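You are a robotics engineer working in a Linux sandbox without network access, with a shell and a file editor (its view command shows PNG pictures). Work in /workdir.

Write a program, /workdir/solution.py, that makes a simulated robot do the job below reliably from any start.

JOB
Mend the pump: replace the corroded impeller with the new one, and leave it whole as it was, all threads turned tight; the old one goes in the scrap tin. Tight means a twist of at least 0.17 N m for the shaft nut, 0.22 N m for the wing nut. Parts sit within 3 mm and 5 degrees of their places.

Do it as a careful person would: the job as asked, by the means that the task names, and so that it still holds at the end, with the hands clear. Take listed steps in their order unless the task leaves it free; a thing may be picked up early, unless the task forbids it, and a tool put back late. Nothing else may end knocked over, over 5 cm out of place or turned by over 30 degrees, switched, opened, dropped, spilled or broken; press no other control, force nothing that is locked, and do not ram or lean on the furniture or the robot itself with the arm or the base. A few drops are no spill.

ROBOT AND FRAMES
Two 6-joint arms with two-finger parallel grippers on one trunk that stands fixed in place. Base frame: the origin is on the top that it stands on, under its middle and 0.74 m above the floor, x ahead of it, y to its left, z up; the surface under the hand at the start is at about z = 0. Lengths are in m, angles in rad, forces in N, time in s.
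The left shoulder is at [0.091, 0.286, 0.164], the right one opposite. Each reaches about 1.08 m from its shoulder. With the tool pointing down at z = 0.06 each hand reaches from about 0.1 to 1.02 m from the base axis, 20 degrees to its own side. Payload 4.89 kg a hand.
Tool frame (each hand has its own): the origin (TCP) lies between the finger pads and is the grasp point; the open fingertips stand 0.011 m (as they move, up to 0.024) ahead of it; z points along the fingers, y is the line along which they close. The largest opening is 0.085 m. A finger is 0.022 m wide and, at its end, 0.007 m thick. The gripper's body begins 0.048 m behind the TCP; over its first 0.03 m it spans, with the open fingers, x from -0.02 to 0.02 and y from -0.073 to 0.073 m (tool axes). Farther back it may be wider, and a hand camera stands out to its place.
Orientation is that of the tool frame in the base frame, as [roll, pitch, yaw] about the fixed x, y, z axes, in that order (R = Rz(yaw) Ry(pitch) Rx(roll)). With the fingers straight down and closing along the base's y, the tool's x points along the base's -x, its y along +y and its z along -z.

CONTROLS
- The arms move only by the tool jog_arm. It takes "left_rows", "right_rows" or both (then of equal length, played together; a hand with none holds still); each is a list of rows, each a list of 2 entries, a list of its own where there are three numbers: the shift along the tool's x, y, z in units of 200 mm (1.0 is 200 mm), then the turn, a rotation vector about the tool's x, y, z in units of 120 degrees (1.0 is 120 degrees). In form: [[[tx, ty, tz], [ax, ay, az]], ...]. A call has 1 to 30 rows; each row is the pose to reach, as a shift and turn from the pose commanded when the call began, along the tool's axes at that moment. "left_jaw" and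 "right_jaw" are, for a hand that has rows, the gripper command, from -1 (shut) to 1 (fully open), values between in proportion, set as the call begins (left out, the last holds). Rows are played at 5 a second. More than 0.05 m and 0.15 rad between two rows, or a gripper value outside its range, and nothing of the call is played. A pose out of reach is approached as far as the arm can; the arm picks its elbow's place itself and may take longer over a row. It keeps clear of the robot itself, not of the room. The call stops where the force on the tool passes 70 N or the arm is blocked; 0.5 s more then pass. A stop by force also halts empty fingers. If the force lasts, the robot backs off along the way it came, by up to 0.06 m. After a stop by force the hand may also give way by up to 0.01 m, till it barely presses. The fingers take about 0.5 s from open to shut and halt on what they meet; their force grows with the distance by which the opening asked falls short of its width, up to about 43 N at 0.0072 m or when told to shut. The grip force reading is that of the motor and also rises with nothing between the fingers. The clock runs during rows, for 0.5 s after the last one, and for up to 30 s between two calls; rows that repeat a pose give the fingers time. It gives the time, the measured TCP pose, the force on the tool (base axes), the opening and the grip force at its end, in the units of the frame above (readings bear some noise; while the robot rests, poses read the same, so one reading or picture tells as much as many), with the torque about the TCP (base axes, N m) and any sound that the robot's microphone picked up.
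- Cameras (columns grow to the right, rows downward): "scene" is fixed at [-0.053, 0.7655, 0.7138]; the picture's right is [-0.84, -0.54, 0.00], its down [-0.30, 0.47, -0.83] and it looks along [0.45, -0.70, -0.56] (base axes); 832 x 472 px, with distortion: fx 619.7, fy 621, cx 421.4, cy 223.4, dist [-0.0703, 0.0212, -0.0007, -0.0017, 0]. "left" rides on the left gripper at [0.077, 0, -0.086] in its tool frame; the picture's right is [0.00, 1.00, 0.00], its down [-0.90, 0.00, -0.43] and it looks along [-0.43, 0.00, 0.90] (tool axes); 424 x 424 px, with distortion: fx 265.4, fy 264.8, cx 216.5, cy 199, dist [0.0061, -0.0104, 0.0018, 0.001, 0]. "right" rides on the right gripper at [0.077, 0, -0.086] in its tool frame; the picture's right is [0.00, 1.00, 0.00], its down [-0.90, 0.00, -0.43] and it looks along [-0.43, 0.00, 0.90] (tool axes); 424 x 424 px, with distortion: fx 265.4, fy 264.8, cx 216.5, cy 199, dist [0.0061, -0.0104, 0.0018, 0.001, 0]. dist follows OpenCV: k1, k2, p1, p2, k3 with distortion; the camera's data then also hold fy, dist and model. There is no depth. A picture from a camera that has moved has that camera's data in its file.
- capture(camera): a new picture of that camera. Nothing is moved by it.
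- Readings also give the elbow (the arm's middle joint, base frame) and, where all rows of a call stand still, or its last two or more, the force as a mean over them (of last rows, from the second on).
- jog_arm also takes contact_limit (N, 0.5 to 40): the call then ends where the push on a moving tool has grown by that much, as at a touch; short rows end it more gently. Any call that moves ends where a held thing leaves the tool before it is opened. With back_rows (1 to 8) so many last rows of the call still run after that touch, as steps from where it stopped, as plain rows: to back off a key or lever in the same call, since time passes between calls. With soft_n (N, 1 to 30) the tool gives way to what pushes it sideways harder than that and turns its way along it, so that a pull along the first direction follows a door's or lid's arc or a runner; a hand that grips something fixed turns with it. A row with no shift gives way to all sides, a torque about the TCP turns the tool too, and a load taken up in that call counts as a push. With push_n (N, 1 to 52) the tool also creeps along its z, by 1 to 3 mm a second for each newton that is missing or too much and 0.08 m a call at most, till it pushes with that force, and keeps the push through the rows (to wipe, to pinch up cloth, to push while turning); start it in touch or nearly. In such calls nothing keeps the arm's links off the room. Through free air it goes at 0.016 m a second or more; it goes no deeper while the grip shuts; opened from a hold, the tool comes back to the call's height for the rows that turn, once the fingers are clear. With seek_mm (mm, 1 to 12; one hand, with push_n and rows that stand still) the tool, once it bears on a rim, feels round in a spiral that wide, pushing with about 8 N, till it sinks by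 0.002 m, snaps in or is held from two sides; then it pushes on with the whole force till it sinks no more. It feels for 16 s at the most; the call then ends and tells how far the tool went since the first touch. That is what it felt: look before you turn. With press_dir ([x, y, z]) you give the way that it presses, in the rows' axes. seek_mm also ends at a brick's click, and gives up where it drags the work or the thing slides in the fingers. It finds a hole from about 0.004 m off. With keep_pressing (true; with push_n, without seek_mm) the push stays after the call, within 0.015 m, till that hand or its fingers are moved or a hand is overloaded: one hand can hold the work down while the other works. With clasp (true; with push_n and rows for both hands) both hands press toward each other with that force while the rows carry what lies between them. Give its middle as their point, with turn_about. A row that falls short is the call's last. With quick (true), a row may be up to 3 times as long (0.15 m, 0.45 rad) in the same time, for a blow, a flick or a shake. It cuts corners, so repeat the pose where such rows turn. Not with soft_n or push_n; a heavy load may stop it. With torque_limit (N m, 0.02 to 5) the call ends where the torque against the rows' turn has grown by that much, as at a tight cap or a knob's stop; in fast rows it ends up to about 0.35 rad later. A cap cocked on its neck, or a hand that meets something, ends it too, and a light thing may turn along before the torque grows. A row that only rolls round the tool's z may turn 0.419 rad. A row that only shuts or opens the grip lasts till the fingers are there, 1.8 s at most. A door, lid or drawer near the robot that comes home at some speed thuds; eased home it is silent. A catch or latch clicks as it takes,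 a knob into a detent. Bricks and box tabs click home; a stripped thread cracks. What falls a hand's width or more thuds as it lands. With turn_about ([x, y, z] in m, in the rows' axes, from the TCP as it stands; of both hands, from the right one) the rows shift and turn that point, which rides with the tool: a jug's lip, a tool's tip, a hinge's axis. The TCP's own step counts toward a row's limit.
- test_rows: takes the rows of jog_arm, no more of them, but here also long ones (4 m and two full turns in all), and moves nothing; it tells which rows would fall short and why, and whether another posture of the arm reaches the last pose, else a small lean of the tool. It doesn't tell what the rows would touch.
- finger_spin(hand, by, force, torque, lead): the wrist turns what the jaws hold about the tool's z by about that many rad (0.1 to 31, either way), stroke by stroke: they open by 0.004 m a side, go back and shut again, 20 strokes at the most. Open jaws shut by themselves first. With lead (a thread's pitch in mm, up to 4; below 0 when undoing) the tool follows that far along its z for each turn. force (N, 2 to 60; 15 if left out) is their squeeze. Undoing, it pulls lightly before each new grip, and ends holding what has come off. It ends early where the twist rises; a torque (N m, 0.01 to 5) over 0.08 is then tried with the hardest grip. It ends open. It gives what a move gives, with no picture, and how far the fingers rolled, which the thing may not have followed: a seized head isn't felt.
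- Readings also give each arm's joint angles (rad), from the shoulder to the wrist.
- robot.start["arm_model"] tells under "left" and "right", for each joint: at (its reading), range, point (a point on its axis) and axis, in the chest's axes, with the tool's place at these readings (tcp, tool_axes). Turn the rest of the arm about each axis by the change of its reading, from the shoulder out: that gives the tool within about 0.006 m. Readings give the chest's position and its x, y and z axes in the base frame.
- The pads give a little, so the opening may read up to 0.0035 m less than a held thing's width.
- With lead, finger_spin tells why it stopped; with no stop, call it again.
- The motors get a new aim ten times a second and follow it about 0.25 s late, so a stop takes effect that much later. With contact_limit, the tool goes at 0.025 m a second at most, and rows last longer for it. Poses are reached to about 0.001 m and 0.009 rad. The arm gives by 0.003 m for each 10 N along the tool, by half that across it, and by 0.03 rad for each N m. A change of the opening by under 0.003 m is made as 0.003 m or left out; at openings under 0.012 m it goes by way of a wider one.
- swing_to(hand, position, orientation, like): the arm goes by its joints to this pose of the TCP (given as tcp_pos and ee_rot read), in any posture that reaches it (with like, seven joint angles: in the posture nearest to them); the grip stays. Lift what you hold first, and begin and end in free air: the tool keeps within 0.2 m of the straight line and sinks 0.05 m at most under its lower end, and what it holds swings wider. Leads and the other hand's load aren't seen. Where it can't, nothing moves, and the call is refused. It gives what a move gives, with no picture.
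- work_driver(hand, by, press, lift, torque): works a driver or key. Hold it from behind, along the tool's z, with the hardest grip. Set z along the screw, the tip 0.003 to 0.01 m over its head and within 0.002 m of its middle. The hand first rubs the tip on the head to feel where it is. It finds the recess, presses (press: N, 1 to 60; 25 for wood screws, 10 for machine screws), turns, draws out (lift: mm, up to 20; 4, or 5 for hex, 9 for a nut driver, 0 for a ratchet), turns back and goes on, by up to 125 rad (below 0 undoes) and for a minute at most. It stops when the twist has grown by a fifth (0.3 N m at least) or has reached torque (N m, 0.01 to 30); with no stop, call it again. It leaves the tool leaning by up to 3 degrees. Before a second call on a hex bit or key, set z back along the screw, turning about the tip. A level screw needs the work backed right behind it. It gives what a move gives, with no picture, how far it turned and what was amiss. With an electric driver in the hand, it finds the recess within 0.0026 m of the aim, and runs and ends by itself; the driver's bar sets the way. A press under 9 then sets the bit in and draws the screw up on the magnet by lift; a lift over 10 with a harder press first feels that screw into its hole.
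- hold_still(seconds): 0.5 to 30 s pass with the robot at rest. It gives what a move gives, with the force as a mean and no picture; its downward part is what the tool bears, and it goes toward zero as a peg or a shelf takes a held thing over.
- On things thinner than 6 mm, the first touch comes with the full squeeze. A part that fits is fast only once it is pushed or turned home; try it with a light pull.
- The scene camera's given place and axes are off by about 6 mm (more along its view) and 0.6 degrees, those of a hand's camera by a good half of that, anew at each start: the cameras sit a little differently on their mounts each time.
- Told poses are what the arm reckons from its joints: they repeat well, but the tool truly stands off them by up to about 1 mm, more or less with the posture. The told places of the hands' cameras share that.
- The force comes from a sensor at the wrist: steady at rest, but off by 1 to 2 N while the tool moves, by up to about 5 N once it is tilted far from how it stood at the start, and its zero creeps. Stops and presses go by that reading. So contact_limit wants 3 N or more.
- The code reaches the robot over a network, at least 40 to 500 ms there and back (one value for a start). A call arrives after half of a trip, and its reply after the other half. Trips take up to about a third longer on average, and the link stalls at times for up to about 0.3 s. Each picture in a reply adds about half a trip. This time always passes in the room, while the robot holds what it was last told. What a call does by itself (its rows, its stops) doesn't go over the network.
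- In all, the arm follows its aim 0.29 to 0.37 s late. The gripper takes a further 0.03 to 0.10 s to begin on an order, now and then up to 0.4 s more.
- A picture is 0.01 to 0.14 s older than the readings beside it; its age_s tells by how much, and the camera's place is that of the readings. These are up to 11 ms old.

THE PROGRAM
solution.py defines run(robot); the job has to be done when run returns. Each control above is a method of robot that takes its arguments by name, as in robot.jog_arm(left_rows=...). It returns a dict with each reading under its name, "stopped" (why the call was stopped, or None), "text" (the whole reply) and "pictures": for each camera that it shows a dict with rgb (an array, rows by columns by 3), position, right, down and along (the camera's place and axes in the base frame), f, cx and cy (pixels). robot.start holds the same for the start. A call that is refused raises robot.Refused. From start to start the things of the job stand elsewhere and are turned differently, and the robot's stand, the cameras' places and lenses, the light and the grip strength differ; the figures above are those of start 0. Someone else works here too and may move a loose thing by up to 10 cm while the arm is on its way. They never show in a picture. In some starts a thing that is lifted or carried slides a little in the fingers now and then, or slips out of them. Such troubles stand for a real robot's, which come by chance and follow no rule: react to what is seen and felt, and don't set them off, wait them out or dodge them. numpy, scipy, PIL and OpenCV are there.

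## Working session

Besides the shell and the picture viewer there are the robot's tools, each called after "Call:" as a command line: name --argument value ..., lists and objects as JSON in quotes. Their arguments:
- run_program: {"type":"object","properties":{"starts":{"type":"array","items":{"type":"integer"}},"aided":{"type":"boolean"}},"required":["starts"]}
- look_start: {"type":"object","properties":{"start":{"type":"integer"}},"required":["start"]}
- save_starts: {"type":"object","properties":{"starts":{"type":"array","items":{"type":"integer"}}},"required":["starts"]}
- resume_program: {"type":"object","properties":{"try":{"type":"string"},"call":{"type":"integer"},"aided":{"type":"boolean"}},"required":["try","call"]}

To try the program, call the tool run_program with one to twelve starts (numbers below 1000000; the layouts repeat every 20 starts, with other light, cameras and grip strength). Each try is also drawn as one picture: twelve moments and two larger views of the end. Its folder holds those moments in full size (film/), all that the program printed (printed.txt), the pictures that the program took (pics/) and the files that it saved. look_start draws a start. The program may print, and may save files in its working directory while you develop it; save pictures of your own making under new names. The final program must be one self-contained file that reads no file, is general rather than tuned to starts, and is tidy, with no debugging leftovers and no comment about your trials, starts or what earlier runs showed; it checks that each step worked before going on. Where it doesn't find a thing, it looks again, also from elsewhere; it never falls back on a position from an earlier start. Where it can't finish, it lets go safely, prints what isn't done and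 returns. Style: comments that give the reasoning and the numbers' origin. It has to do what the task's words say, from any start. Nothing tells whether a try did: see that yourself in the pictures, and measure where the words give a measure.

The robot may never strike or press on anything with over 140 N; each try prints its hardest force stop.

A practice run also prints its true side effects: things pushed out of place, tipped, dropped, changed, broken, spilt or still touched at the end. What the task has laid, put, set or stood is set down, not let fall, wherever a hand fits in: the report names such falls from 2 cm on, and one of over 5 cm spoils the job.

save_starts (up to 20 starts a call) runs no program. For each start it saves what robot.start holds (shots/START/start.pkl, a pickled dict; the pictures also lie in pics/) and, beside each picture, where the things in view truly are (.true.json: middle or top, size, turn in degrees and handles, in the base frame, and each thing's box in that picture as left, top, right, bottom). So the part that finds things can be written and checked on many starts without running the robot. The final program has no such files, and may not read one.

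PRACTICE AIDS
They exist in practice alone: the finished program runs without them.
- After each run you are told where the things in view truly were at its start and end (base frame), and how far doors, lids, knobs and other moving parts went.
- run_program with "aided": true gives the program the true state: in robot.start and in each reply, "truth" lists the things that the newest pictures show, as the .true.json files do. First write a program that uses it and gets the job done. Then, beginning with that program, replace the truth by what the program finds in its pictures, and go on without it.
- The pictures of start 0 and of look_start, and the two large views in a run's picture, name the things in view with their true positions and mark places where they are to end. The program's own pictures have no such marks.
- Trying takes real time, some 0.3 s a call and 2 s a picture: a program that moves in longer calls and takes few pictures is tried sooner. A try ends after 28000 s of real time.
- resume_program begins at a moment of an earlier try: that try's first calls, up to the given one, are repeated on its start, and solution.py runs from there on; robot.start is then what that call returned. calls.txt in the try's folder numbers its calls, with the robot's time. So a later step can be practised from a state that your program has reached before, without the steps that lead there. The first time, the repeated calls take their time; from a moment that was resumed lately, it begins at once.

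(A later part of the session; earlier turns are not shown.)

View /workdir/tmp/m1.png

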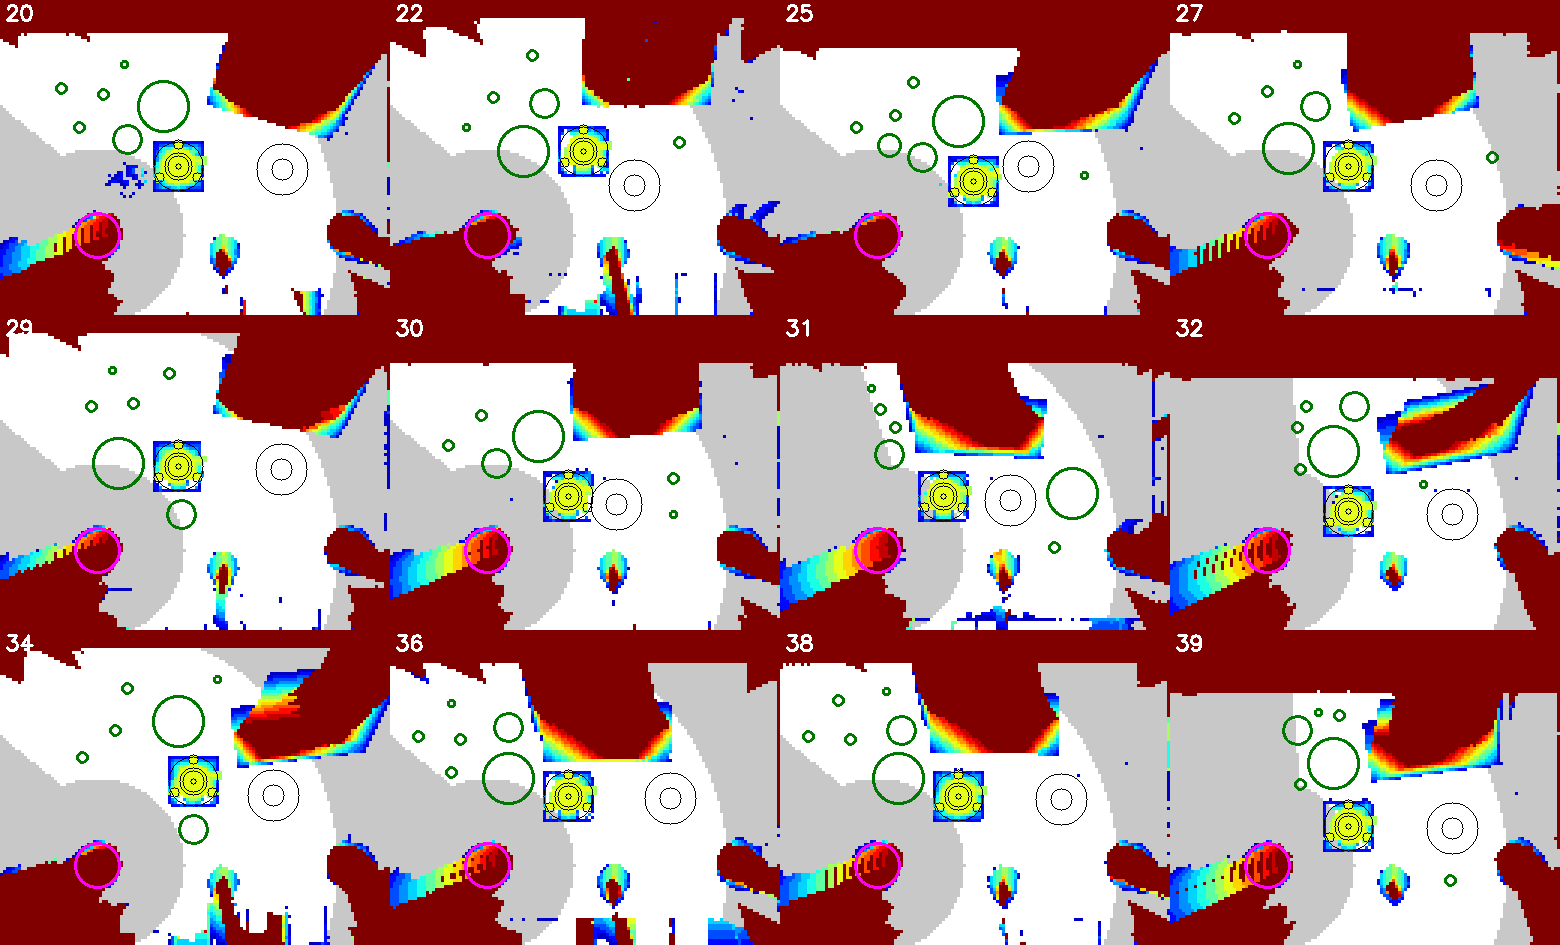

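Call:
run_program --starts '[40,41,42,43,44,46,47,49,50,53,56,57]' --aided true

```text
start 40: the program ran to its end; ended at 745 s after 362 calls; force stops 0; side effects: none; picture: runs/015_start40/film.png
truly, at the start (base frame, m): new impeller middle [0.264, -0.03, 0.013], turned 110.0 degrees; diffuser plate middle [0.29, 0.15, 0.162], turned -90.0 degrees; pump cover middle [0.304, 0.15, 0.181], turned -90.0 degrees; shaft nut middle [0.29, 0.15, 0.165], turned -90.0 degrees; wing nut middle [0.364, 0.15, 0.174], turned -90.0 degrees; wing nut middle [0.253, 0.214, 0.174], turned -90.0 degrees; wing nut middle [0.253, 0.086, 0.174], turned -90.0 degrees; scrap tin top [0.28, -0.195, 0.004], turned -90.0 degrees; leaflet middle [0.531, -0.176, 0.133], turned -106.0 degrees
truly, at the end (base frame, m): new impeller middle [0.385, -0.356, 0.015], turned -49.0 degrees; diffuser plate middle [0.29, 0.15, 0.162], turned -57.0 degrees; pump cover middle [0.365, 0.35, 0.026], turned -90.0 degrees; shaft nut middle [0.29, 0.15, 0.171], turned 64.0 degrees; wing nut middle [0.425, 0.35, 0.019], turned 67.0 degrees; wing nut middle [0.389, 0.193, 0.011], turned 164.0 degrees; wing nut middle [0.313, 0.286, 0.019], turned -131.0 degrees; scrap tin top [0.28, -0.195, 0.004], turned -90.0 degrees
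The pump is mended.
t 744.9 calls 362

start 41: the program ran to its end; ended at 916 s after 503 calls; force stops 0; side effects: turbine worn was dropped, not set down; picture: runs/015_start41/film.png
truly, at the start (base frame, m): new impeller middle [0.191, -0.122, 0.013], turned 19.0 degrees; pump cover middle [0.254, 0.05, 0.181], turned -90.0 degrees; wing nut middle [0.314, 0.05, 0.174], turned -90.0 degrees; wing nut middle [0.203, 0.114, 0.174], turned -90.0 degrees; wing nut middle [0.203, -0.014, 0.174], turned -90.0 degrees; scrap tin top [0.23, -0.295, 0.004], turned -90.0 degrees; leaflet middle [0.452, -0.285, 0.133], turned -79.0 degrees
truly, at the end (base frame, m): new impeller middle [0.134, -0.106, 0.013], turned -18.0 degrees; diffuser plate middle [0.24, 0.048, 0.166], turned 14.0 degrees; pump cover middle [0.242, 0.066, 0.184], turned -1.0 degrees; wing nut middle [0.36, 0.118, 0.007], turned -65.0 degrees; wing nut middle [0.175, 0.014, 0.18], turned 143.0 degrees; wing nut middle [0.203, -0.014, 0.182], turned 125.0 degrees; corroded impeller middle [0.047, -0.29, 0.013], turned -174.0 degrees; scrap tin top [0.23, -0.295, 0.004], turned -90.0 degrees
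The pump is mended.
t 916.0 calls 503

start 42: the program ran to its end; ended at 905 s after 519 calls; force stops 1, the hardest at 70 N; side effects: none; picture: runs/015_start42/film.png
truly, at the start (base frame, m): new impeller middle [0.203, 0.095, 0.013], turned 154.0 degrees; diffuser plate middle [0.34, 0.1, 0.162], turned -90.0 degrees; pump cover middle [0.354, 0.1, 0.181], turned -90.0 degrees; shaft nut middle [0.34, 0.1, 0.165], turned -90.0 degrees; wing nut middle [0.414, 0.1, 0.174], turned -90.0 degrees; wing nut middle [0.303, 0.164, 0.174], turned -90.0 degrees; wing nut middle [0.303, 0.036, 0.174], turned -90.0 degrees; scrap tin top [0.227, -0.069, 0.004], turned -75.0 degrees; leaflet middle [0.59, -0.11, 0.133], turned -89.0 degrees
truly, at the end (base frame, m): new impeller middle [0.205, 0.095, 0.013], turned 162.0 degrees; diffuser plate middle [0.4, -0.07, 0.014], turned -16.0 degrees; pump cover middle [0.545, 0.229, 0.026], turned -90.0 degrees; shaft nut middle [0.533, 0.125, 0.008], turned -16.0 degrees; wing nut middle [0.43, 0.371, 0.011], turned 154.0 degrees; wing nut middle [0.544, 0.364, 0.007], turned -34.0 degrees; wing nut middle [0.493, 0.165, 0.019], turned -132.0 degrees; corroded impeller middle [0.23, -0.073, 0.017], turned -43.0 degrees; scrap tin top [0.227, -0.069, 0.004], turned -75.0 degrees
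The pump is mended.
t 905.3 calls 519

start 43: the program ran to its end; ended at 453 s after 200 calls; force stops 0; side effects: none; picture: runs/015_start43/film.png
truly, at the start (base frame, m): new impeller middle [0.137, -0.023, 0.013], turned 155.0 degrees; diffuser plate middle [0.29, 0.15, 0.162], turned -90.0 degrees; pump cover middle [0.304, 0.15, 0.181], turned -90.0 degrees; shaft nut middle [0.29, 0.15, 0.165], turned -90.0 degrees; wing nut middle [0.364, 0.15, 0.174], turned -90.0 degrees; wing nut middle [0.253, 0.214, 0.174], turned -90.0 degrees; wing nut middle [0.253, 0.086, 0.174], turned -90.0 degrees; scrap tin top [0.28, -0.195, 0.004], turned -90.0 degrees; leaflet middle [0.586, -0.143, 0.133], turned -95.0 degrees; scrap tin middle [0.28, -0.195, 0.015], turned -90.0 degrees
truly, at the end (base frame, m): new impeller middle [0.137, -0.023, 0.013], turned 155.0 degrees; diffuser plate middle [0.29, 0.15, 0.162], turned -90.0 degrees; pump cover middle [0.505, 0.2, 0.026], turned -90.0 degrees; shaft nut middle [0.29, 0.15, 0.165], turned -90.0 degrees; wing nut middle [0.565, 0.201, 0.019], turned 67.0 degrees; wing nut middle [0.368, 0.318, 0.011], turned 68.0 degrees; wing nut middle [0.454, 0.136, 0.019], turned 47.0 degrees; scrap tin top [0.28, -0.195, 0.004], turned -90.0 degrees
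Stopped: the hand met something on its way. Not done: finding the things.
While standing back: the hand met something on its way
t 452.9 calls 200

start 44: the program ran to its end; ended at 845 s after 343 calls; force stops 0; side effects: none; picture: runs/015_start44/film.png
truly, at the start (base frame, m): new impeller middle [0.392, 0.001, 0.013], turned -99.0 degrees; diffuser plate middle [0.34, 0.15, 0.162], turned -90.0 degrees; pump cover middle [0.354, 0.15, 0.181], turned -90.0 degrees; shaft nut middle [0.34, 0.15, 0.165], turned -90.0 degrees; wing nut middle [0.414, 0.15, 0.174], turned -90.0 degrees; wing nut middle [0.303, 0.214, 0.174], turned -90.0 degrees; wing nut middle [0.303, 0.086, 0.174], turned -90.0 degrees; scrap tin top [0.33, -0.195, 0.004], turned -90.0 degrees; leaflet middle [0.592, -0.18, 0.133], turned -97.0 degrees
truly, at the end (base frame, m): new impeller middle [0.341, 0.147, 0.17], turned 77.0 degrees; diffuser plate middle [0.511, 0.149, 0.014], turned 149.0 degrees; pump cover middle [0.422, 0.427, 0.041], turned -46.0 degrees; wing nut middle [0.473, 0.193, 0.012], turned 123.0 degrees; wing nut middle [0.186, 0.083, 0.009], turned 20.0 degrees; wing nut middle [0.366, 0.393, 0.007], turned 160.0 degrees; corroded impeller middle [0.34, 0.15, 0.144], turned -90.0 degrees; scrap tin top [0.33, -0.195, 0.004], turned -90.0 degrees
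The pump is mended.
t 844.6 calls 343

start 46: the program ran to its end; ended at 413 s after 195 calls; force stops 0; side effects: turbine cover is still touched; picture: runs/015_start46/film.png
truly, at the start (base frame, m): new impeller middle [0.316, -0.064, 0.013], turned 142.0 degrees; pump cover middle [0.304, 0.1, 0.181], turned -90.0 degrees; wing nut middle [0.364, 0.1, 0.174], turned -90.0 degrees; wing nut middle [0.253, 0.164, 0.174], turned -90.0 degrees; wing nut middle [0.253, 0.036, 0.174], turned -90.0 degrees; scrap tin top [0.28, -0.245, 0.004], turned -90.0 degrees; leaflet middle [0.543, -0.056, 0.133], turned -101.0 degrees
truly, at the end (base frame, m): new impeller middle [0.316, -0.064, 0.013], turned 142.0 degrees; diffuser plate middle [0.29, 0.1, 0.162], turned -90.0 degrees; pump cover middle [0.301, 0.103, 0.197], turned -90.0 degrees; wing nut middle [0.36, 0.104, 0.198], turned 61.0 degrees; wing nut middle [0.253, 0.164, 0.178], turned 62.0 degrees; wing nut middle [0.25, 0.039, 0.19], turned 57.0 degrees; scrap tin top [0.28, -0.245, 0.004], turned -90.0 degrees; leaflet middle [0.543, -0.056, 0.133], turned -101.0 degrees; scrap tin middle [0.28, -0.245, 0.015], turned -90.0 degrees
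Stopped: the hand met something on its way. Not done: finding the things.
While standing back: the hand met something on its way
While standing back: the hand met something on its way
While standing back: the hand met something on its way
While standing back: the hand met something on its way
While standing back: the hand met something on its way
While standing back: the hand met something on its way
t 413.3 calls 195

start 47: the program ran to its end; ended at 552 s after 222 calls; force stops 0; side effects: none; picture: runs/015_start47/film.png
truly, at the start (base frame, m): new impeller middle [0.34, 0.016, 0.013], turned 142.0 degrees; diffuser plate middle [0.29, 0.15, 0.162], turned -90.0 degrees; pump cover middle [0.304, 0.15, 0.181], turned -90.0 degrees; shaft nut middle [0.29, 0.15, 0.165], turned -90.0 degrees; wing nut middle [0.364, 0.15, 0.174], turned -90.0 degrees; wing nut middle [0.253, 0.214, 0.174], turned -90.0 degrees; wing nut middle [0.253, 0.086, 0.174], turned -90.0 degrees; scrap tin top [0.225, -0.144, 0.004], turned -83.0 degrees; leaflet middle [0.545, -0.054, 0.133], turned -79.0 degrees
truly, at the end (base frame, m): new impeller middle [0.34, 0.016, 0.013], turned 142.0 degrees; diffuser plate middle [0.29, 0.15, 0.162], turned -90.0 degrees; pump cover middle [0.304, 0.15, 0.181], turned -90.0 degrees; shaft nut middle [0.29, 0.15, 0.165], turned -90.0 degrees; wing nut middle [0.441, 0.219, 0.011], turned 65.0 degrees; wing nut middle [0.449, 0.529, 0.011], turned 69.0 degrees; wing nut middle [0.289, -0.029, 0.011], turned 44.0 degrees; scrap tin top [0.225, -0.144, 0.004], turned -83.0 degrees
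Stopped: the cover is nowhere to be seen. Not done: finding the things.
t 551.6 calls 222

start 49: the program ran to its end; ended at 1204 s after 586 calls; force stops 0; side effects: turbine impeller was dropped, not set down; turbine diffuser was dropped, not set down; turbine cover was dropped, not set down; picture: runs/015_start49/film.png
truly, at the start (base frame, m): new impeller middle [0.498, 0.146, 0.013], turned -88.0 degrees; diffuser plate middle [0.34, 0.15, 0.162], turned -90.0 degrees; pump cover middle [0.354, 0.15, 0.181], turned -90.0 degrees; shaft nut middle [0.34, 0.15, 0.165], turned -90.0 degrees; wing nut middle [0.414, 0.15, 0.174], turned -90.0 degrees; wing nut middle [0.303, 0.214, 0.174], turned -90.0 degrees; wing nut middle [0.303, 0.086, 0.174], turned -90.0 degrees; scrap tin top [0.33, -0.195, 0.004], turned -90.0 degrees; leaflet middle [0.573, -0.195, 0.133], turned -101.0 degrees
truly, at the end (base frame, m): new impeller middle [0.481, 0.213, 0.013], turned -64.0 degrees; diffuser plate middle [0.367, 0.084, 0.167], turned -59.0 degrees; pump cover middle [0.375, 0.317, 0.026], turned -76.0 degrees; shaft nut middle [0.34, 0.15, 0.171], turned 66.0 degrees; wing nut middle [0.49, 0.216, 0.037], turned 93.0 degrees; wing nut middle [0.58, 0.201, 0.007], turned 73.0 degrees; corroded impeller middle [0.34, 0.15, 0.144], turned -90.0 degrees; scrap tin top [0.33, -0.195, 0.004], turned -90.0 degrees
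The pump is mended.
t 1204.2 calls 586

start 50: the program ran to its end; ended at 712 s after 364 calls; force stops 0; side effects: none; picture: runs/015_start50/film.png
truly, at the start (base frame, m): new impeller middle [0.358, 0.048, 0.013], turned 129.0 degrees; pump cover middle [0.254, 0.15, 0.181], turned -90.0 degrees; wing nut middle [0.314, 0.15, 0.174], turned -90.0 degrees; wing nut middle [0.203, 0.214, 0.174], turned -90.0 degrees; wing nut middle [0.203, 0.086, 0.174], turned -90.0 degrees; leaflet middle [0.542, -0.071, 0.133], turned -85.0 degrees
truly, at the end (base frame, m): new impeller middle [0.469, 0.678, 0.013], turned 97.0 degrees; diffuser plate middle [0.343, 0.323, 0.014], turned -2.0 degrees; pump cover middle [0.354, 0.065, 0.023], turned -42.0 degrees; shaft nut middle [0.24, 0.15, 0.171], turned 70.0 degrees; wing nut middle [0.338, 0.122, 0.009], turned 48.0 degrees; wing nut middle [0.369, 0.192, 0.011], turned 18.0 degrees; corroded impeller middle [0.24, 0.15, 0.144], turned -90.0 degrees; scrap tin top [0.212, -0.011, 0.004], turned -14.0 degrees; leaflet middle [0.565, -0.076, 0.133], turned -90.0 degrees; scrap tin middle [0.212, -0.011, 0.015], turned -14.0 degrees
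The pump is mended.
t 711.5 calls 364

start 53: the program ran to its end; ended at 757 s after 393 calls; force stops 1, the hardest at 70 N; side effects: none; picture: runs/015_start53/film.png
truly, at the start (base frame, m): new impeller middle [0.329, -0.003, 0.013], turned -165.0 degrees; diffuser plate middle [0.29, 0.15, 0.162], turned -90.0 degrees; pump cover middle [0.304, 0.15, 0.181], turned -90.0 degrees; shaft nut middle [0.29, 0.15, 0.165], turned -90.0 degrees; wing nut middle [0.364, 0.15, 0.174], turned -90.0 degrees; wing nut middle [0.253, 0.214, 0.174], turned -90.0 degrees; wing nut middle [0.253, 0.086, 0.174], turned -90.0 degrees; scrap tin top [0.202, -0.138, 0.004], turned 89.0 degrees; leaflet middle [0.538, -0.07, 0.133], turned -99.0 degrees
truly, at the end (base frame, m): new impeller middle [0.503, 0.043, 0.018], turned 53.0 degrees; diffuser plate middle [0.681, 0.17, 0.014], turned 129.0 degrees; pump cover middle [0.329, 0.539, 0.041], turned -4.0 degrees; shaft nut middle [0.318, 0.156, 0.147], turned 61.0 degrees; wing nut middle [0.349, 0.225, 0.033], turned 158.0 degrees; wing nut middle [0.297, 0.121, 0.148], turned 44.0 degrees; corroded impeller middle [0.29, 0.15, 0.144], turned -90.0 degrees; scrap tin top [0.202, -0.138, 0.004], turned 89.0 degrees
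The pump is mended.
t 757.0 calls 393

start 56: the program ran to its end; ended at 659 s after 311 calls; force stops 0; side effects: none; picture: runs/015_start56/film.png
truly, at the start (base frame, m): new impeller middle [0.308, -0.056, 0.013], turned -118.0 degrees; diffuser plate middle [0.29, 0.15, 0.162], turned -90.0 degrees; pump cover middle [0.304, 0.15, 0.181], turned -90.0 degrees; shaft nut middle [0.29, 0.15, 0.165], turned -90.0 degrees; wing nut middle [0.364, 0.15, 0.174], turned -90.0 degrees; wing nut middle [0.253, 0.214, 0.174], turned -90.0 degrees; wing nut middle [0.253, 0.086, 0.174], turned -90.0 degrees; scrap tin top [0.28, -0.195, 0.004], turned -90.0 degrees; leaflet middle [0.501, 0.023, 0.133], turned -90.0 degrees
truly, at the end (base frame, m): new impeller middle [0.265, 0.155, 0.178], turned -94.0 degrees; diffuser plate middle [0.202, -0.011, 0.014], turned -120.0 degrees; pump cover middle [0.365, 0.35, 0.026], turned -90.0 degrees; shaft nut middle [0.29, 0.15, 0.171], turned 67.0 degrees; wing nut middle [0.282, 0.098, 0.166], turned 150.0 degrees; corroded impeller middle [0.29, 0.15, 0.145], turned -90.0 degrees; scrap tin top [0.28, -0.195, 0.004], turned -90.0 degrees; leaflet middle [0.501, 0.023, 0.133], turned -90.0 degrees
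The pump is mended.
t 658.6 calls 311

start 57: the program ran to its end; ended at 755 s after 404 calls; force stops 0; side effects: none; picture: runs/015_start57/film.png
truly, at the start (base frame, m): new impeller middle [0.207, -0.032, 0.013], turned -124.0 degrees; pump cover middle [0.304, 0.15, 0.181], turned -90.0 degrees; shaft nut middle [0.29, 0.15, 0.165], turned -90.0 degrees; wing nut middle [0.364, 0.15, 0.174], turned -90.0 degrees; wing nut middle [0.253, 0.214, 0.174], turned -90.0 degrees; wing nut middle [0.253, 0.086, 0.174], turned -90.0 degrees; scrap tin top [0.28, -0.195, 0.004], turned -90.0 degrees; leaflet middle [0.56, -0.046, 0.133], turned -82.0 degrees
truly, at the end (base frame, m): new impeller middle [0.272, -0.017, 0.013], turned -28.0 degrees; diffuser plate middle [0.492, 0.261, 0.014], turned -91.0 degrees; pump cover middle [0.365, 0.35, 0.026], turned -90.0 degrees; shaft nut middle [0.318, 0.156, 0.147], turned 72.0 degrees; wing nut middle [0.424, 0.196, 0.011], turned 172.0 degrees; wing nut middle [0.312, 0.414, 0.019], turned 76.0 degrees; wing nut middle [0.452, 0.308, 0.011], turned 152.0 degrees; corroded impeller middle [0.29, 0.15, 0.144], turned -90.0 degrees; scrap tin top [0.28, -0.195, 0.004], turned -90.0 degrees
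The pump is mended.
t 755.1 calls 404
```

```bash
cd /workdir; ls; ls runs | tail -30; wc -l src/*.py; cat build.sh
```

```text
__pycache__
build.sh
dev
pics
runs
shots
solution.py
src
start0
tmp
013_start31
013_start32
013_start34
013_start36
013_start38
013_start39
014_start20
014_start21
014_start23
014_start24
014_start26
014_start28
014_start31
014_start33
014_start34
014_start35
014_start37
014_start39
015_start40
015_start41
015_start42
015_start43
015_start44
015_start46
015_start47
015_start49
015_start50
015_start53
015_start56
015_start57
   78 src/a_head.py
  156 src/b_vision.py
  155 src/c_parts.py
   59 src/d_bench.py
  116 src/e_arm.py
  637 src/f_job.py
  103 src/z_debug.py
 1304 total
#!/bin/bash
cd /workdir/src; cat a_head.py c_parts.py b_vision.py d_bench.py e_arm.py f_job.py > ../solution.py
[ "$1" = final ] || cat z_debug.py >> ../solution.py
python -m py_compile ../solution.py && wc -l ../solution.py
```

```bash
cd /workdir; cat src/a_head.py src/c_parts.py src/b_vision.py
```

```text
"""Mends the pump with the left arm: wing nuts, cover, diffuser plate and shaft nut come off,
the corroded impeller goes in the scrap tin, the new one goes in, and all is put back tight.

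Things are found by matching their edges in the hand camera's pictures; every seat, thread
and twist is checked by feel. Lengths are in m, angles in rad, forces in N.
"""
from dataclasses import dataclass

import cv2
import numpy as np
from scipy.ndimage import distance_transform_edt, map_coordinates
from scipy.spatial.transform import Rotation

PI = np.pi
UP = np.array([0.0, 0.0, 1.0])
FULLY_OPEN = 0.085
WRIST = 0.242  # from the TCP back to the wrist's middle


class GiveUp(Exception):
    """The job cannot be carried on."""


class Setback(Exception):
    """A step went wrong, and is worth another go."""


# ---------------------------------------------------------------------------------- geometry

def rot(vector):
    return Rotation.from_rotvec(vector).as_matrix()


def rot_z(angle):
    return rot(angle * UP)


def hand_axes(yaw, lean=0.0):
    """The tool's axes with the fingers down. The camera is on the side opposite heading(yaw);
    a lean swings the fingertips towards that heading."""
    return rot_z(yaw) @ rot([0.0, -lean, 0.0]) @ np.diag([-1.0, 1.0, -1.0])


def wrist_of(place, yaw, lean):
    return place - WRIST * hand_axes(yaw, lean)[:, 2]


def heading(angle):
    return np.array([np.cos(angle), np.sin(angle), 0.0])


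def yaw_of(axes):
    return np.arctan2(-axes[0, 1], axes[1, 1])


def wrap(angle, period=2 * PI):
    return (angle + period / 2) % period - period / 2


def at_height(point, z):
    return np.array([point[0], point[1], z])


def apart(a, b):
    """Level distance."""
    return np.linalg.norm(np.asarray(a)[..., :2] - np.asarray(b)[..., :2], axis=-1)


def unit(vectors):
    return vectors / np.linalg.norm(vectors, axis=-1, keepdims=True)


def fingertip(opening):
    """How far the fingertips stand ahead of the TCP: they swing on links of 57.5 mm,
    from 11 mm when open to 24 mm when shut."""
    return np.sqrt(0.0575 ** 2 - (opening / 2 - 0.0055) ** 2) - 0.033


# ------------------------------------------------------------------------------------- parts

def ring(radius, z, count, faces=(90, 0), outline=False):
    """Samples of a round edge; a row is point, tangent, the normals of the two faces that meet
    there (given as elevations in degrees) and whether it only shows as an outline."""
    out = np.array([heading(a) for a in np.arange(count) * 2 * PI / count])
    normals = [out * np.cos(e) + UP * np.sin(e) for e in np.radians(faces)]
    return np.hstack([out * radius + z * UP, np.cross(UP, out), *normals,
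                      np.full((count, 1), outline)])


def line(start, end, count, faces=(UP, UP)):
    """Samples of a straight edge, in rows as those of ring."""
    start, end = np.array(start), np.array(end)
    points = start + (end - start) * (np.arange(count)[:, None] + 0.5) / count
    return np.hstack([points, np.tile([*unit(end - start), *faces[0], *faces[1], 0], (count, 1))])


def shifted(edges, offset):
    return edges + np.r_[offset, np.zeros(10)]


def spun(edges, angles):
    """Copies of the edges, turned about z."""
    return np.vstack([np.hstack([(edges[:, :12].reshape(-1, 3) @ rot_z(a).T).reshape(-1, 12),
                                 edges[:, 12:]]) for a in angles])


def blade(profile, half):
    """The edges of a plate that is 2 * half thick along y and has this (x, z) profile."""
    edges = []
    for (x0, z0), (x1, z1) in zip(profile, profile[1:]):
        face = unit(np.array([z0 - z1, 0, x1 - x0]))
        count = round(np.hypot(x1 - x0, z1 - z0) / 0.0015)
        edges += [line((x0, y, z0), (x1, y, z1), count, (face, (0, np.sign(y), 0)))
                  for y in (-half, half)]
        edges.append(line((x1, -half / 2, z1), (x1, half / 2, z1), 2, (face, face)))
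    return np.vstack(edges)


THIRDS = (0.0, 2 * PI / 3, -2 * PI / 3)
QUARTERS = (0.0, PI / 2, PI, -PI / 2)
STUD_CIRCLE = 0.074
NO_EDGES = np.zeros((0, 13))


@dataclass(eq=False)
class Kind:
    """A kind of thing, as measured in close pictures and by touch; heights are over its foot."""
    name: str
    outline: np.ndarray  # level edges, by which it is searched for
    marks: np.ndarray    # further edges, which tell how it is turned
    period: float        # the turn after which it looks the same; 0 if it is round
    radius: float
    height: float
    grip: float = 0.0    # height of the TCP that holds it
    width: float = 0.0   # what the fingers close on
    opening: float = 0.0  # opening that clears it but not yet its neighbours
    seat: float = 0.0    # height of its foot in the pump
    entry: float = 0.0   # how far over the seat its foot meets the studs or the shaft
    fits: float = PI     # the turn after which it sits in the pump as it did
    play: float = 0.0    # how far it can turn on its studs or shaft

    @property
    def edges(self):
        return np.vstack([self.outline, self.marks])


@dataclass(eq=False)
class Thread:
    """How a nut is run along its thread."""
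    pitch: float
    stroke: float  # the turn of one stroke
    grip: float    # height of the TCP that turns it tight
    start: float   # how far over the seat its foot rests before the thread takes
    tight: float   # the twist that the job asks for, N m
    enough: float  # the twist that is accepted: readings are off by 0.05, and a nut rubs on its seat
    aim: float     # the twist at which turning ends

    @property
    def lead(self):
        """How far one stroke takes the nut."""
        return self.pitch * self.stroke / (2 * PI)


WING_NUT = Kind(
    "wing nut",
    np.vstack([ring(0.0088, 0.009, 24), ring(0.0042, 0.009, 14, (90, 180))]),
    spun(blade([(0.0067, 0.010), (0.0108, 0.022), (0.0153, 0.022), (0.018, 0.0183),
                (0.018, 0.0123)], 0.002), (0, PI)),
    period=PI, radius=0.018, height=0.022, grip=0.0255, width=0.018, opening=0.046,
    seat=0.163, entry=0.012)
COVER = Kind(
    "cover",
    np.vstack([ring(0.0118, 0.052, 36, (90, 180)), ring(0.017, 0.052, 30),
               ring(0.056, 0.007, 60, (70, 0), True)]),
    spun(shifted(np.vstack([ring(0.00435, 0.0078, 16, (90, 180)),
                            ring(0.0105, 0.0078, 24)[np.r_[0:7, 18:24]]]),
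                 (STUD_CIRCLE, 0, 0)), THIRDS),
    period=2 * PI / 3, radius=0.085, height=0.052, grip=0.058, width=0.034, opening=0.06,
    seat=0.155, entry=0.020, fits=2 * PI, play=0.008)
DIFFUSER = Kind(
    "diffuser plate",
    np.vstack([ring(0.047, 0.0057, 60, (80, 0), True), ring(0.047, 0.0, 60, (-90, 0), True),
               ring(0.0211, 0.0267, 30), ring(0.01585, 0.0267, 30, (90, 180))]),
    NO_EDGES,
    period=0.0, radius=0.047, height=0.027, grip=0.033, width=0.042, opening=0.062,
    seat=0.1485, entry=0.025, fits=2 * PI)
SHAFT_NUT = Kind(  # its sides mirror the bench; only the dome's shoulder shows
    "shaft nut",
    np.vstack([ring(0.01225, 0.0108, 36, (30, 0)), ring(0.0115, 0.0124, 36, (30, 50), True)]),
    NO_EDGES,
    period=0.0, radius=0.0125, height=0.016, grip=0.0265, width=0.0245, opening=0.038,
    seat=0.157, entry=0.010)
IMPELLER = Kind(
    "impeller",
    np.vstack([ring(0.0379, 0.003, 60, (80, 0)), ring(0.0129, 0.0255, 30)]),
    spun(line((0.0048, -0.0034, 0.0255), (0.0048, 0.0034, 0.0255), 6), QUARTERS),
    period=PI / 2, radius=0.038, height=0.026, grip=0.039, width=0.026, opening=0.042,
    seat=0.131, entry=0.036, fits=PI / 2, play=0.06)
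TIN = Kind(
    "scrap tin",
    spun(np.vstack([line((x, -0.05, 0.031), (x, 0.05, 0.031), 12) for x in (0.0615, 0.0653)]),
         QUARTERS),
    NO_EDGES,
    period=PI / 2, radius=0.087, height=0.031)
TIN_FLOOR = 0.004

# A wing nut is carried by its hub, which keeps it upright, but driven by the faces of its wings.
THREADS = {WING_NUT: Thread(pitch=0.00125, stroke=PI, grip=0.0375, start=0.0078,
                            tight=0.22, enough=0.5, aim=0.65),
           SHAFT_NUT: Thread(pitch=0.001, stroke=4.5, grip=0.0265, start=0.0064,
                             tight=0.17, enough=0.24, aim=0.45)}

# The closed pump shows its cover and, round it, the nuts' hubs and the studs' ends.
STUDS = spun(shifted(np.vstack([ring(0.0088, 0.0168, 24), ring(0.00285, 0.0198, 12)]),
                     (STUD_CIRCLE, 0, 0)), THIRDS)


@dataclass(eq=False)
class Thing:
    """One thing of the job: where its foot is now, and where it sits in the pump."""
    name: str
    kind: Kind
    place: np.ndarray
    yaw: float = 0.0
    seat: np.ndarray = None
    seat_yaw: float = 0.0
    berth: np.ndarray = None  # the place on the bench that is kept free for it

    @property
    def on_pump(self):
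        return self.place[2] > 0.1


# ------------------------------------------------------------------------------------ vision

GRAIN = 3.0  # grey levels a pixel: smaller colour steps are noise or the bench's mottle


def edge_field(image):
    """Colour steps as complex numbers: the angle is twice the step's direction and the size
    nears 1 for any step well above the grain, so that light and exposure do not matter."""
    step = (cv2.Sobel(image, -1, 1, 0) + 1j * cv2.Sobel(image, -1, 0, 1)) / 8
    return (step ** 2).sum(-1) / ((np.abs(step) ** 2).sum(-1) + GRAIN ** 2)


class View:
    """A hand camera's picture, with the tool's pose at that moment."""

    def __init__(self, picture, arm, mount):
        self.rgb = np.asarray(picture["rgb"])
        self.image = cv2.GaussianBlur(self.rgb.astype(np.float32), (0, 0), 0.7)
        self.field = edge_field(self.image)
        self.tcp, self.tool, self.opening = arm.tcp, arm.axes, arm.opening
        self.told_place, self.told_axes = arm.tcp + arm.axes @ arm.eye, arm.axes @ arm.eye_axes
        self.told_focal = np.array([picture["f"], picture["fy"]], float)
        self.middle = np.array([picture["cx"], picture["cy"]], float)
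        self.distortion = picture["dist"]
        self.correct(mount)

    def correct(self, mount):
        """Applies the error of the camera's mount: shift (3), turn (3) and zoom."""
        self.place = self.told_place + self.told_axes @ mount[:3]
        self.axes = self.told_axes @ rot(mount[3:6])
        self.focal = self.told_focal * (1 + mount[6])

    def project(self, points):
        local = (points - self.place) @ self.axes
        flat = np.clip(local[..., :2] / np.maximum(local[..., 2:], 1e-3), -1.5, 1.5)
        x, y = flat[..., 0], flat[..., 1]
        k1, k2, p1, p2, k3 = self.distortion
        r2 = x * x + y * y
        gain = 1 + r2 * (k1 + r2 * (k2 + r2 * k3))
        bent = [x * gain + 2 * p1 * x * y + p2 * (r2 + 2 * x * x),
                y * gain + 2 * p2 * x * y + p1 * (r2 + 2 * y * y)]
        return np.stack(bent, -1) * self.focal + self.middle

    def sees(self, points, pixels):
        """Whether points are in the picture and not behind a finger or the gripper's body."""
        eye = (self.place - self.tcp) @ self.tool
        ray = (points - self.place) @ self.tool
        seen = ((pixels > 4) & (pixels < np.array(self.rgb.shape[1::-1]) - 5)).all(-1)
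        for x in (0.0115, 0.0, -0.0115):  # the fingers' near edge, middle and far edge
            share = (x - eye[0]) / np.minimum(ray[..., 0], -1e-6)
            beside = np.abs(eye[1] + share * ray[..., 1]) - self.opening / 2
            behind = fingertip(self.opening) - eye[2] - share * ray[..., 2]
            finger = (behind > -0.001) & (beside > -0.001) & (beside < 0.009 + behind)
            seen &= ~((share < 1) & (finger | (behind > 0.06)))
        return seen

    def visible(self, edges, axes, place):
        """The samples of a thing's edges that show: their indices, pixels and normals."""
        points = edges[:, :3] @ axes.T + place
        towards = (self.place - points) @ axes
        first, second = ((edges[:, k:k + 3] * towards).sum(1) > 0 for k in (6, 9))
        pixels = self.project(points)
        along = unit(self.project(points + 1e-4 * edges[:, 3:6] @ axes.T) - pixels + 1e-9)
        shows = np.where(edges[:, 12] > 0, first ^ second, first | second)
        shows &= self.sees(points, pixels)
        return np.flatnonzero(shows), pixels[shows], along[shows] @ [[0, 1], [-1, 0]]

    def nearest_steps(self, pixels, normals, reach):
        """Along each normal: the distance to the best colour step in reach, and its size."""
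        offsets = np.arange(-reach - 1, reach + 1.01, 0.5)
        along = normals @ [[0, 1], [-1, 0]]
        spots = (pixels[:, None, None] + offsets[:, None, None] * normals[:, None, None]
                 + np.array([-1, 0, 1])[:, None] * along[:, None, None])
        profile = np.stack([map_coordinates(self.image[..., k], [spots[..., 1], spots[..., 0]],
                                            order=1, mode="nearest").mean(2) for k in range(3)], -1)
        size = np.linalg.norm(profile[:, 2:] - profile[:, :-2], axis=-1)
        left, mid, right, offsets = size[:, :-2], size[:, 1:-1], size[:, 2:], offsets[2:-2]
        peaks = mid * ((mid >= left) & (mid >= right))
        best = np.argmax(np.sqrt(peaks) * np.exp(-0.5 * (offsets / reach) ** 2), 1)
        left, mid, right, peak = (a[np.arange(len(best)), best] for a in (left, mid, right, peaks))
        between = np.clip((left - right) / np.minimum(left - 2 * mid + right, -1e-6), -1, 1)
        return offsets[best] + 0.25 * between, peak


def agreement(views, edges, axes, place):
    """How well the pictures show these edges at this pose: about 0 by chance, 1 at best."""
    votes = []
    for view in views:
        _, pixels, normals = view.visible(edges, axes, place)
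        field = map_coordinates(view.field, pixels.T[::-1], order=1)
        votes.extend((field * (normals @ [1, -1j]) ** 2).real)
    return np.sum(votes) / max(len(votes), 0.3 * len(edges))


def search(views, edges, centre, half, yaws=(0.0,), coarse=1.0, taken=()):
    """The best place and yaw, within half of centre and off the taken (place, radius) spots, of
    an upright thing with these level edges. The pictures are redrawn as seen from above at each
    edge's height."""
    cell = coarse * (views[0].place[2] - centre[2]) / views[0].focal[0]
    span, pad = int(half / cell) + 1, int(apart(edges, (0, 0)).max() / cell) + 2
    steps = np.arange(-span - pad, span + pad + 1) * cell
    grid = centre + np.stack([*np.meshgrid(steps, steps), np.zeros((len(steps),) * 2)], -1)
    fields, heights = {}, edges[:, 2].round(4)
    for z in set(heights):
        total = count = 0
        for view in views:
            pixels = view.project(grid + z * UP)
            seen = view.sees(grid + z * UP, pixels)
            plan = cv2.remap(view.image, pixels.astype(np.float32), None, cv2.INTER_LINEAR)
            total, count = total + seen * edge_field(plan), count + seen
        fields[z] = (total / np.maximum(count, min(len(views), 2))).astype(np.complex64)
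    places, size = grid[pad:-pad, pad:-pad], 2 * span + 1
    barred = sum(apart(places, place) < radius for place, radius in taken)
    best = (-np.inf, centre, 0.0)
    for yaw in yaws:
        score = -float(len(edges)) * barred
        for edge, z in zip(spun(edges, [yaw]), heights):
            col, row = np.round(edge[:2] / cell).astype(int) + pad
            patch = fields[z][row:row + size, col:col + size]
            score = score - (patch * complex(edge[3], -edge[4]) ** 2).real
        row, col = np.unravel_index(score.argmax(), score.shape)
        if score[row, col] > best[0]:
            best = (score[row, col], places[row, col], yaw)
    return best[1], best[2]


def fit(views, edges, pose, guess, spread, reaches=(3, 2, 1.5, 1.5)):
    """Refines the parameters of pose(x, view) -> (axes, place) till the edges lie on colour
    steps. spread is how far each may be from guess; reaches are search widths in pixels."""
    guess, spread = np.array(guess, float), np.array(spread, float)
    x = guess.copy()
    for reach in reaches:
        slopes, gaps, trust = [np.zeros((0, len(x)))], [], []
        for view in views:
            shown, pixels, normals = view.visible(edges, *pose(x, view))
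            if len(shown) == 0:
                continue
            gap, size = view.nearest_steps(pixels, normals, reach)
            columns = []
            for nudge in np.diag(0.01 * spread):
                axes, place = pose(x + nudge, view)
                moved = view.project(edges[shown, :3] @ axes.T + place)
                columns.append(((moved - pixels) * normals).sum(1) / 0.01)
            slopes.append(np.transpose(columns))
            gaps.extend(gap)
            trust.extend(size ** 2 / (size ** 2 + 4 * GRAIN ** 2))
        slopes, gaps, change = np.vstack(slopes), np.array(gaps), np.zeros(len(x))
        for _ in range(6):  # least squares for 0.5 px of noise, strays weighted down
            weight = np.array(trust) / (1 + ((gaps - slopes @ change) / (0.3 * reach)) ** 2) ** 2
            weighted = slopes.T * weight / 0.5 ** 2
            change = np.linalg.solve(weighted @ slopes + np.eye(len(x)),
                                     weighted @ gaps - (x - guess) / spread)
        x = x + change * spread
    return x
```

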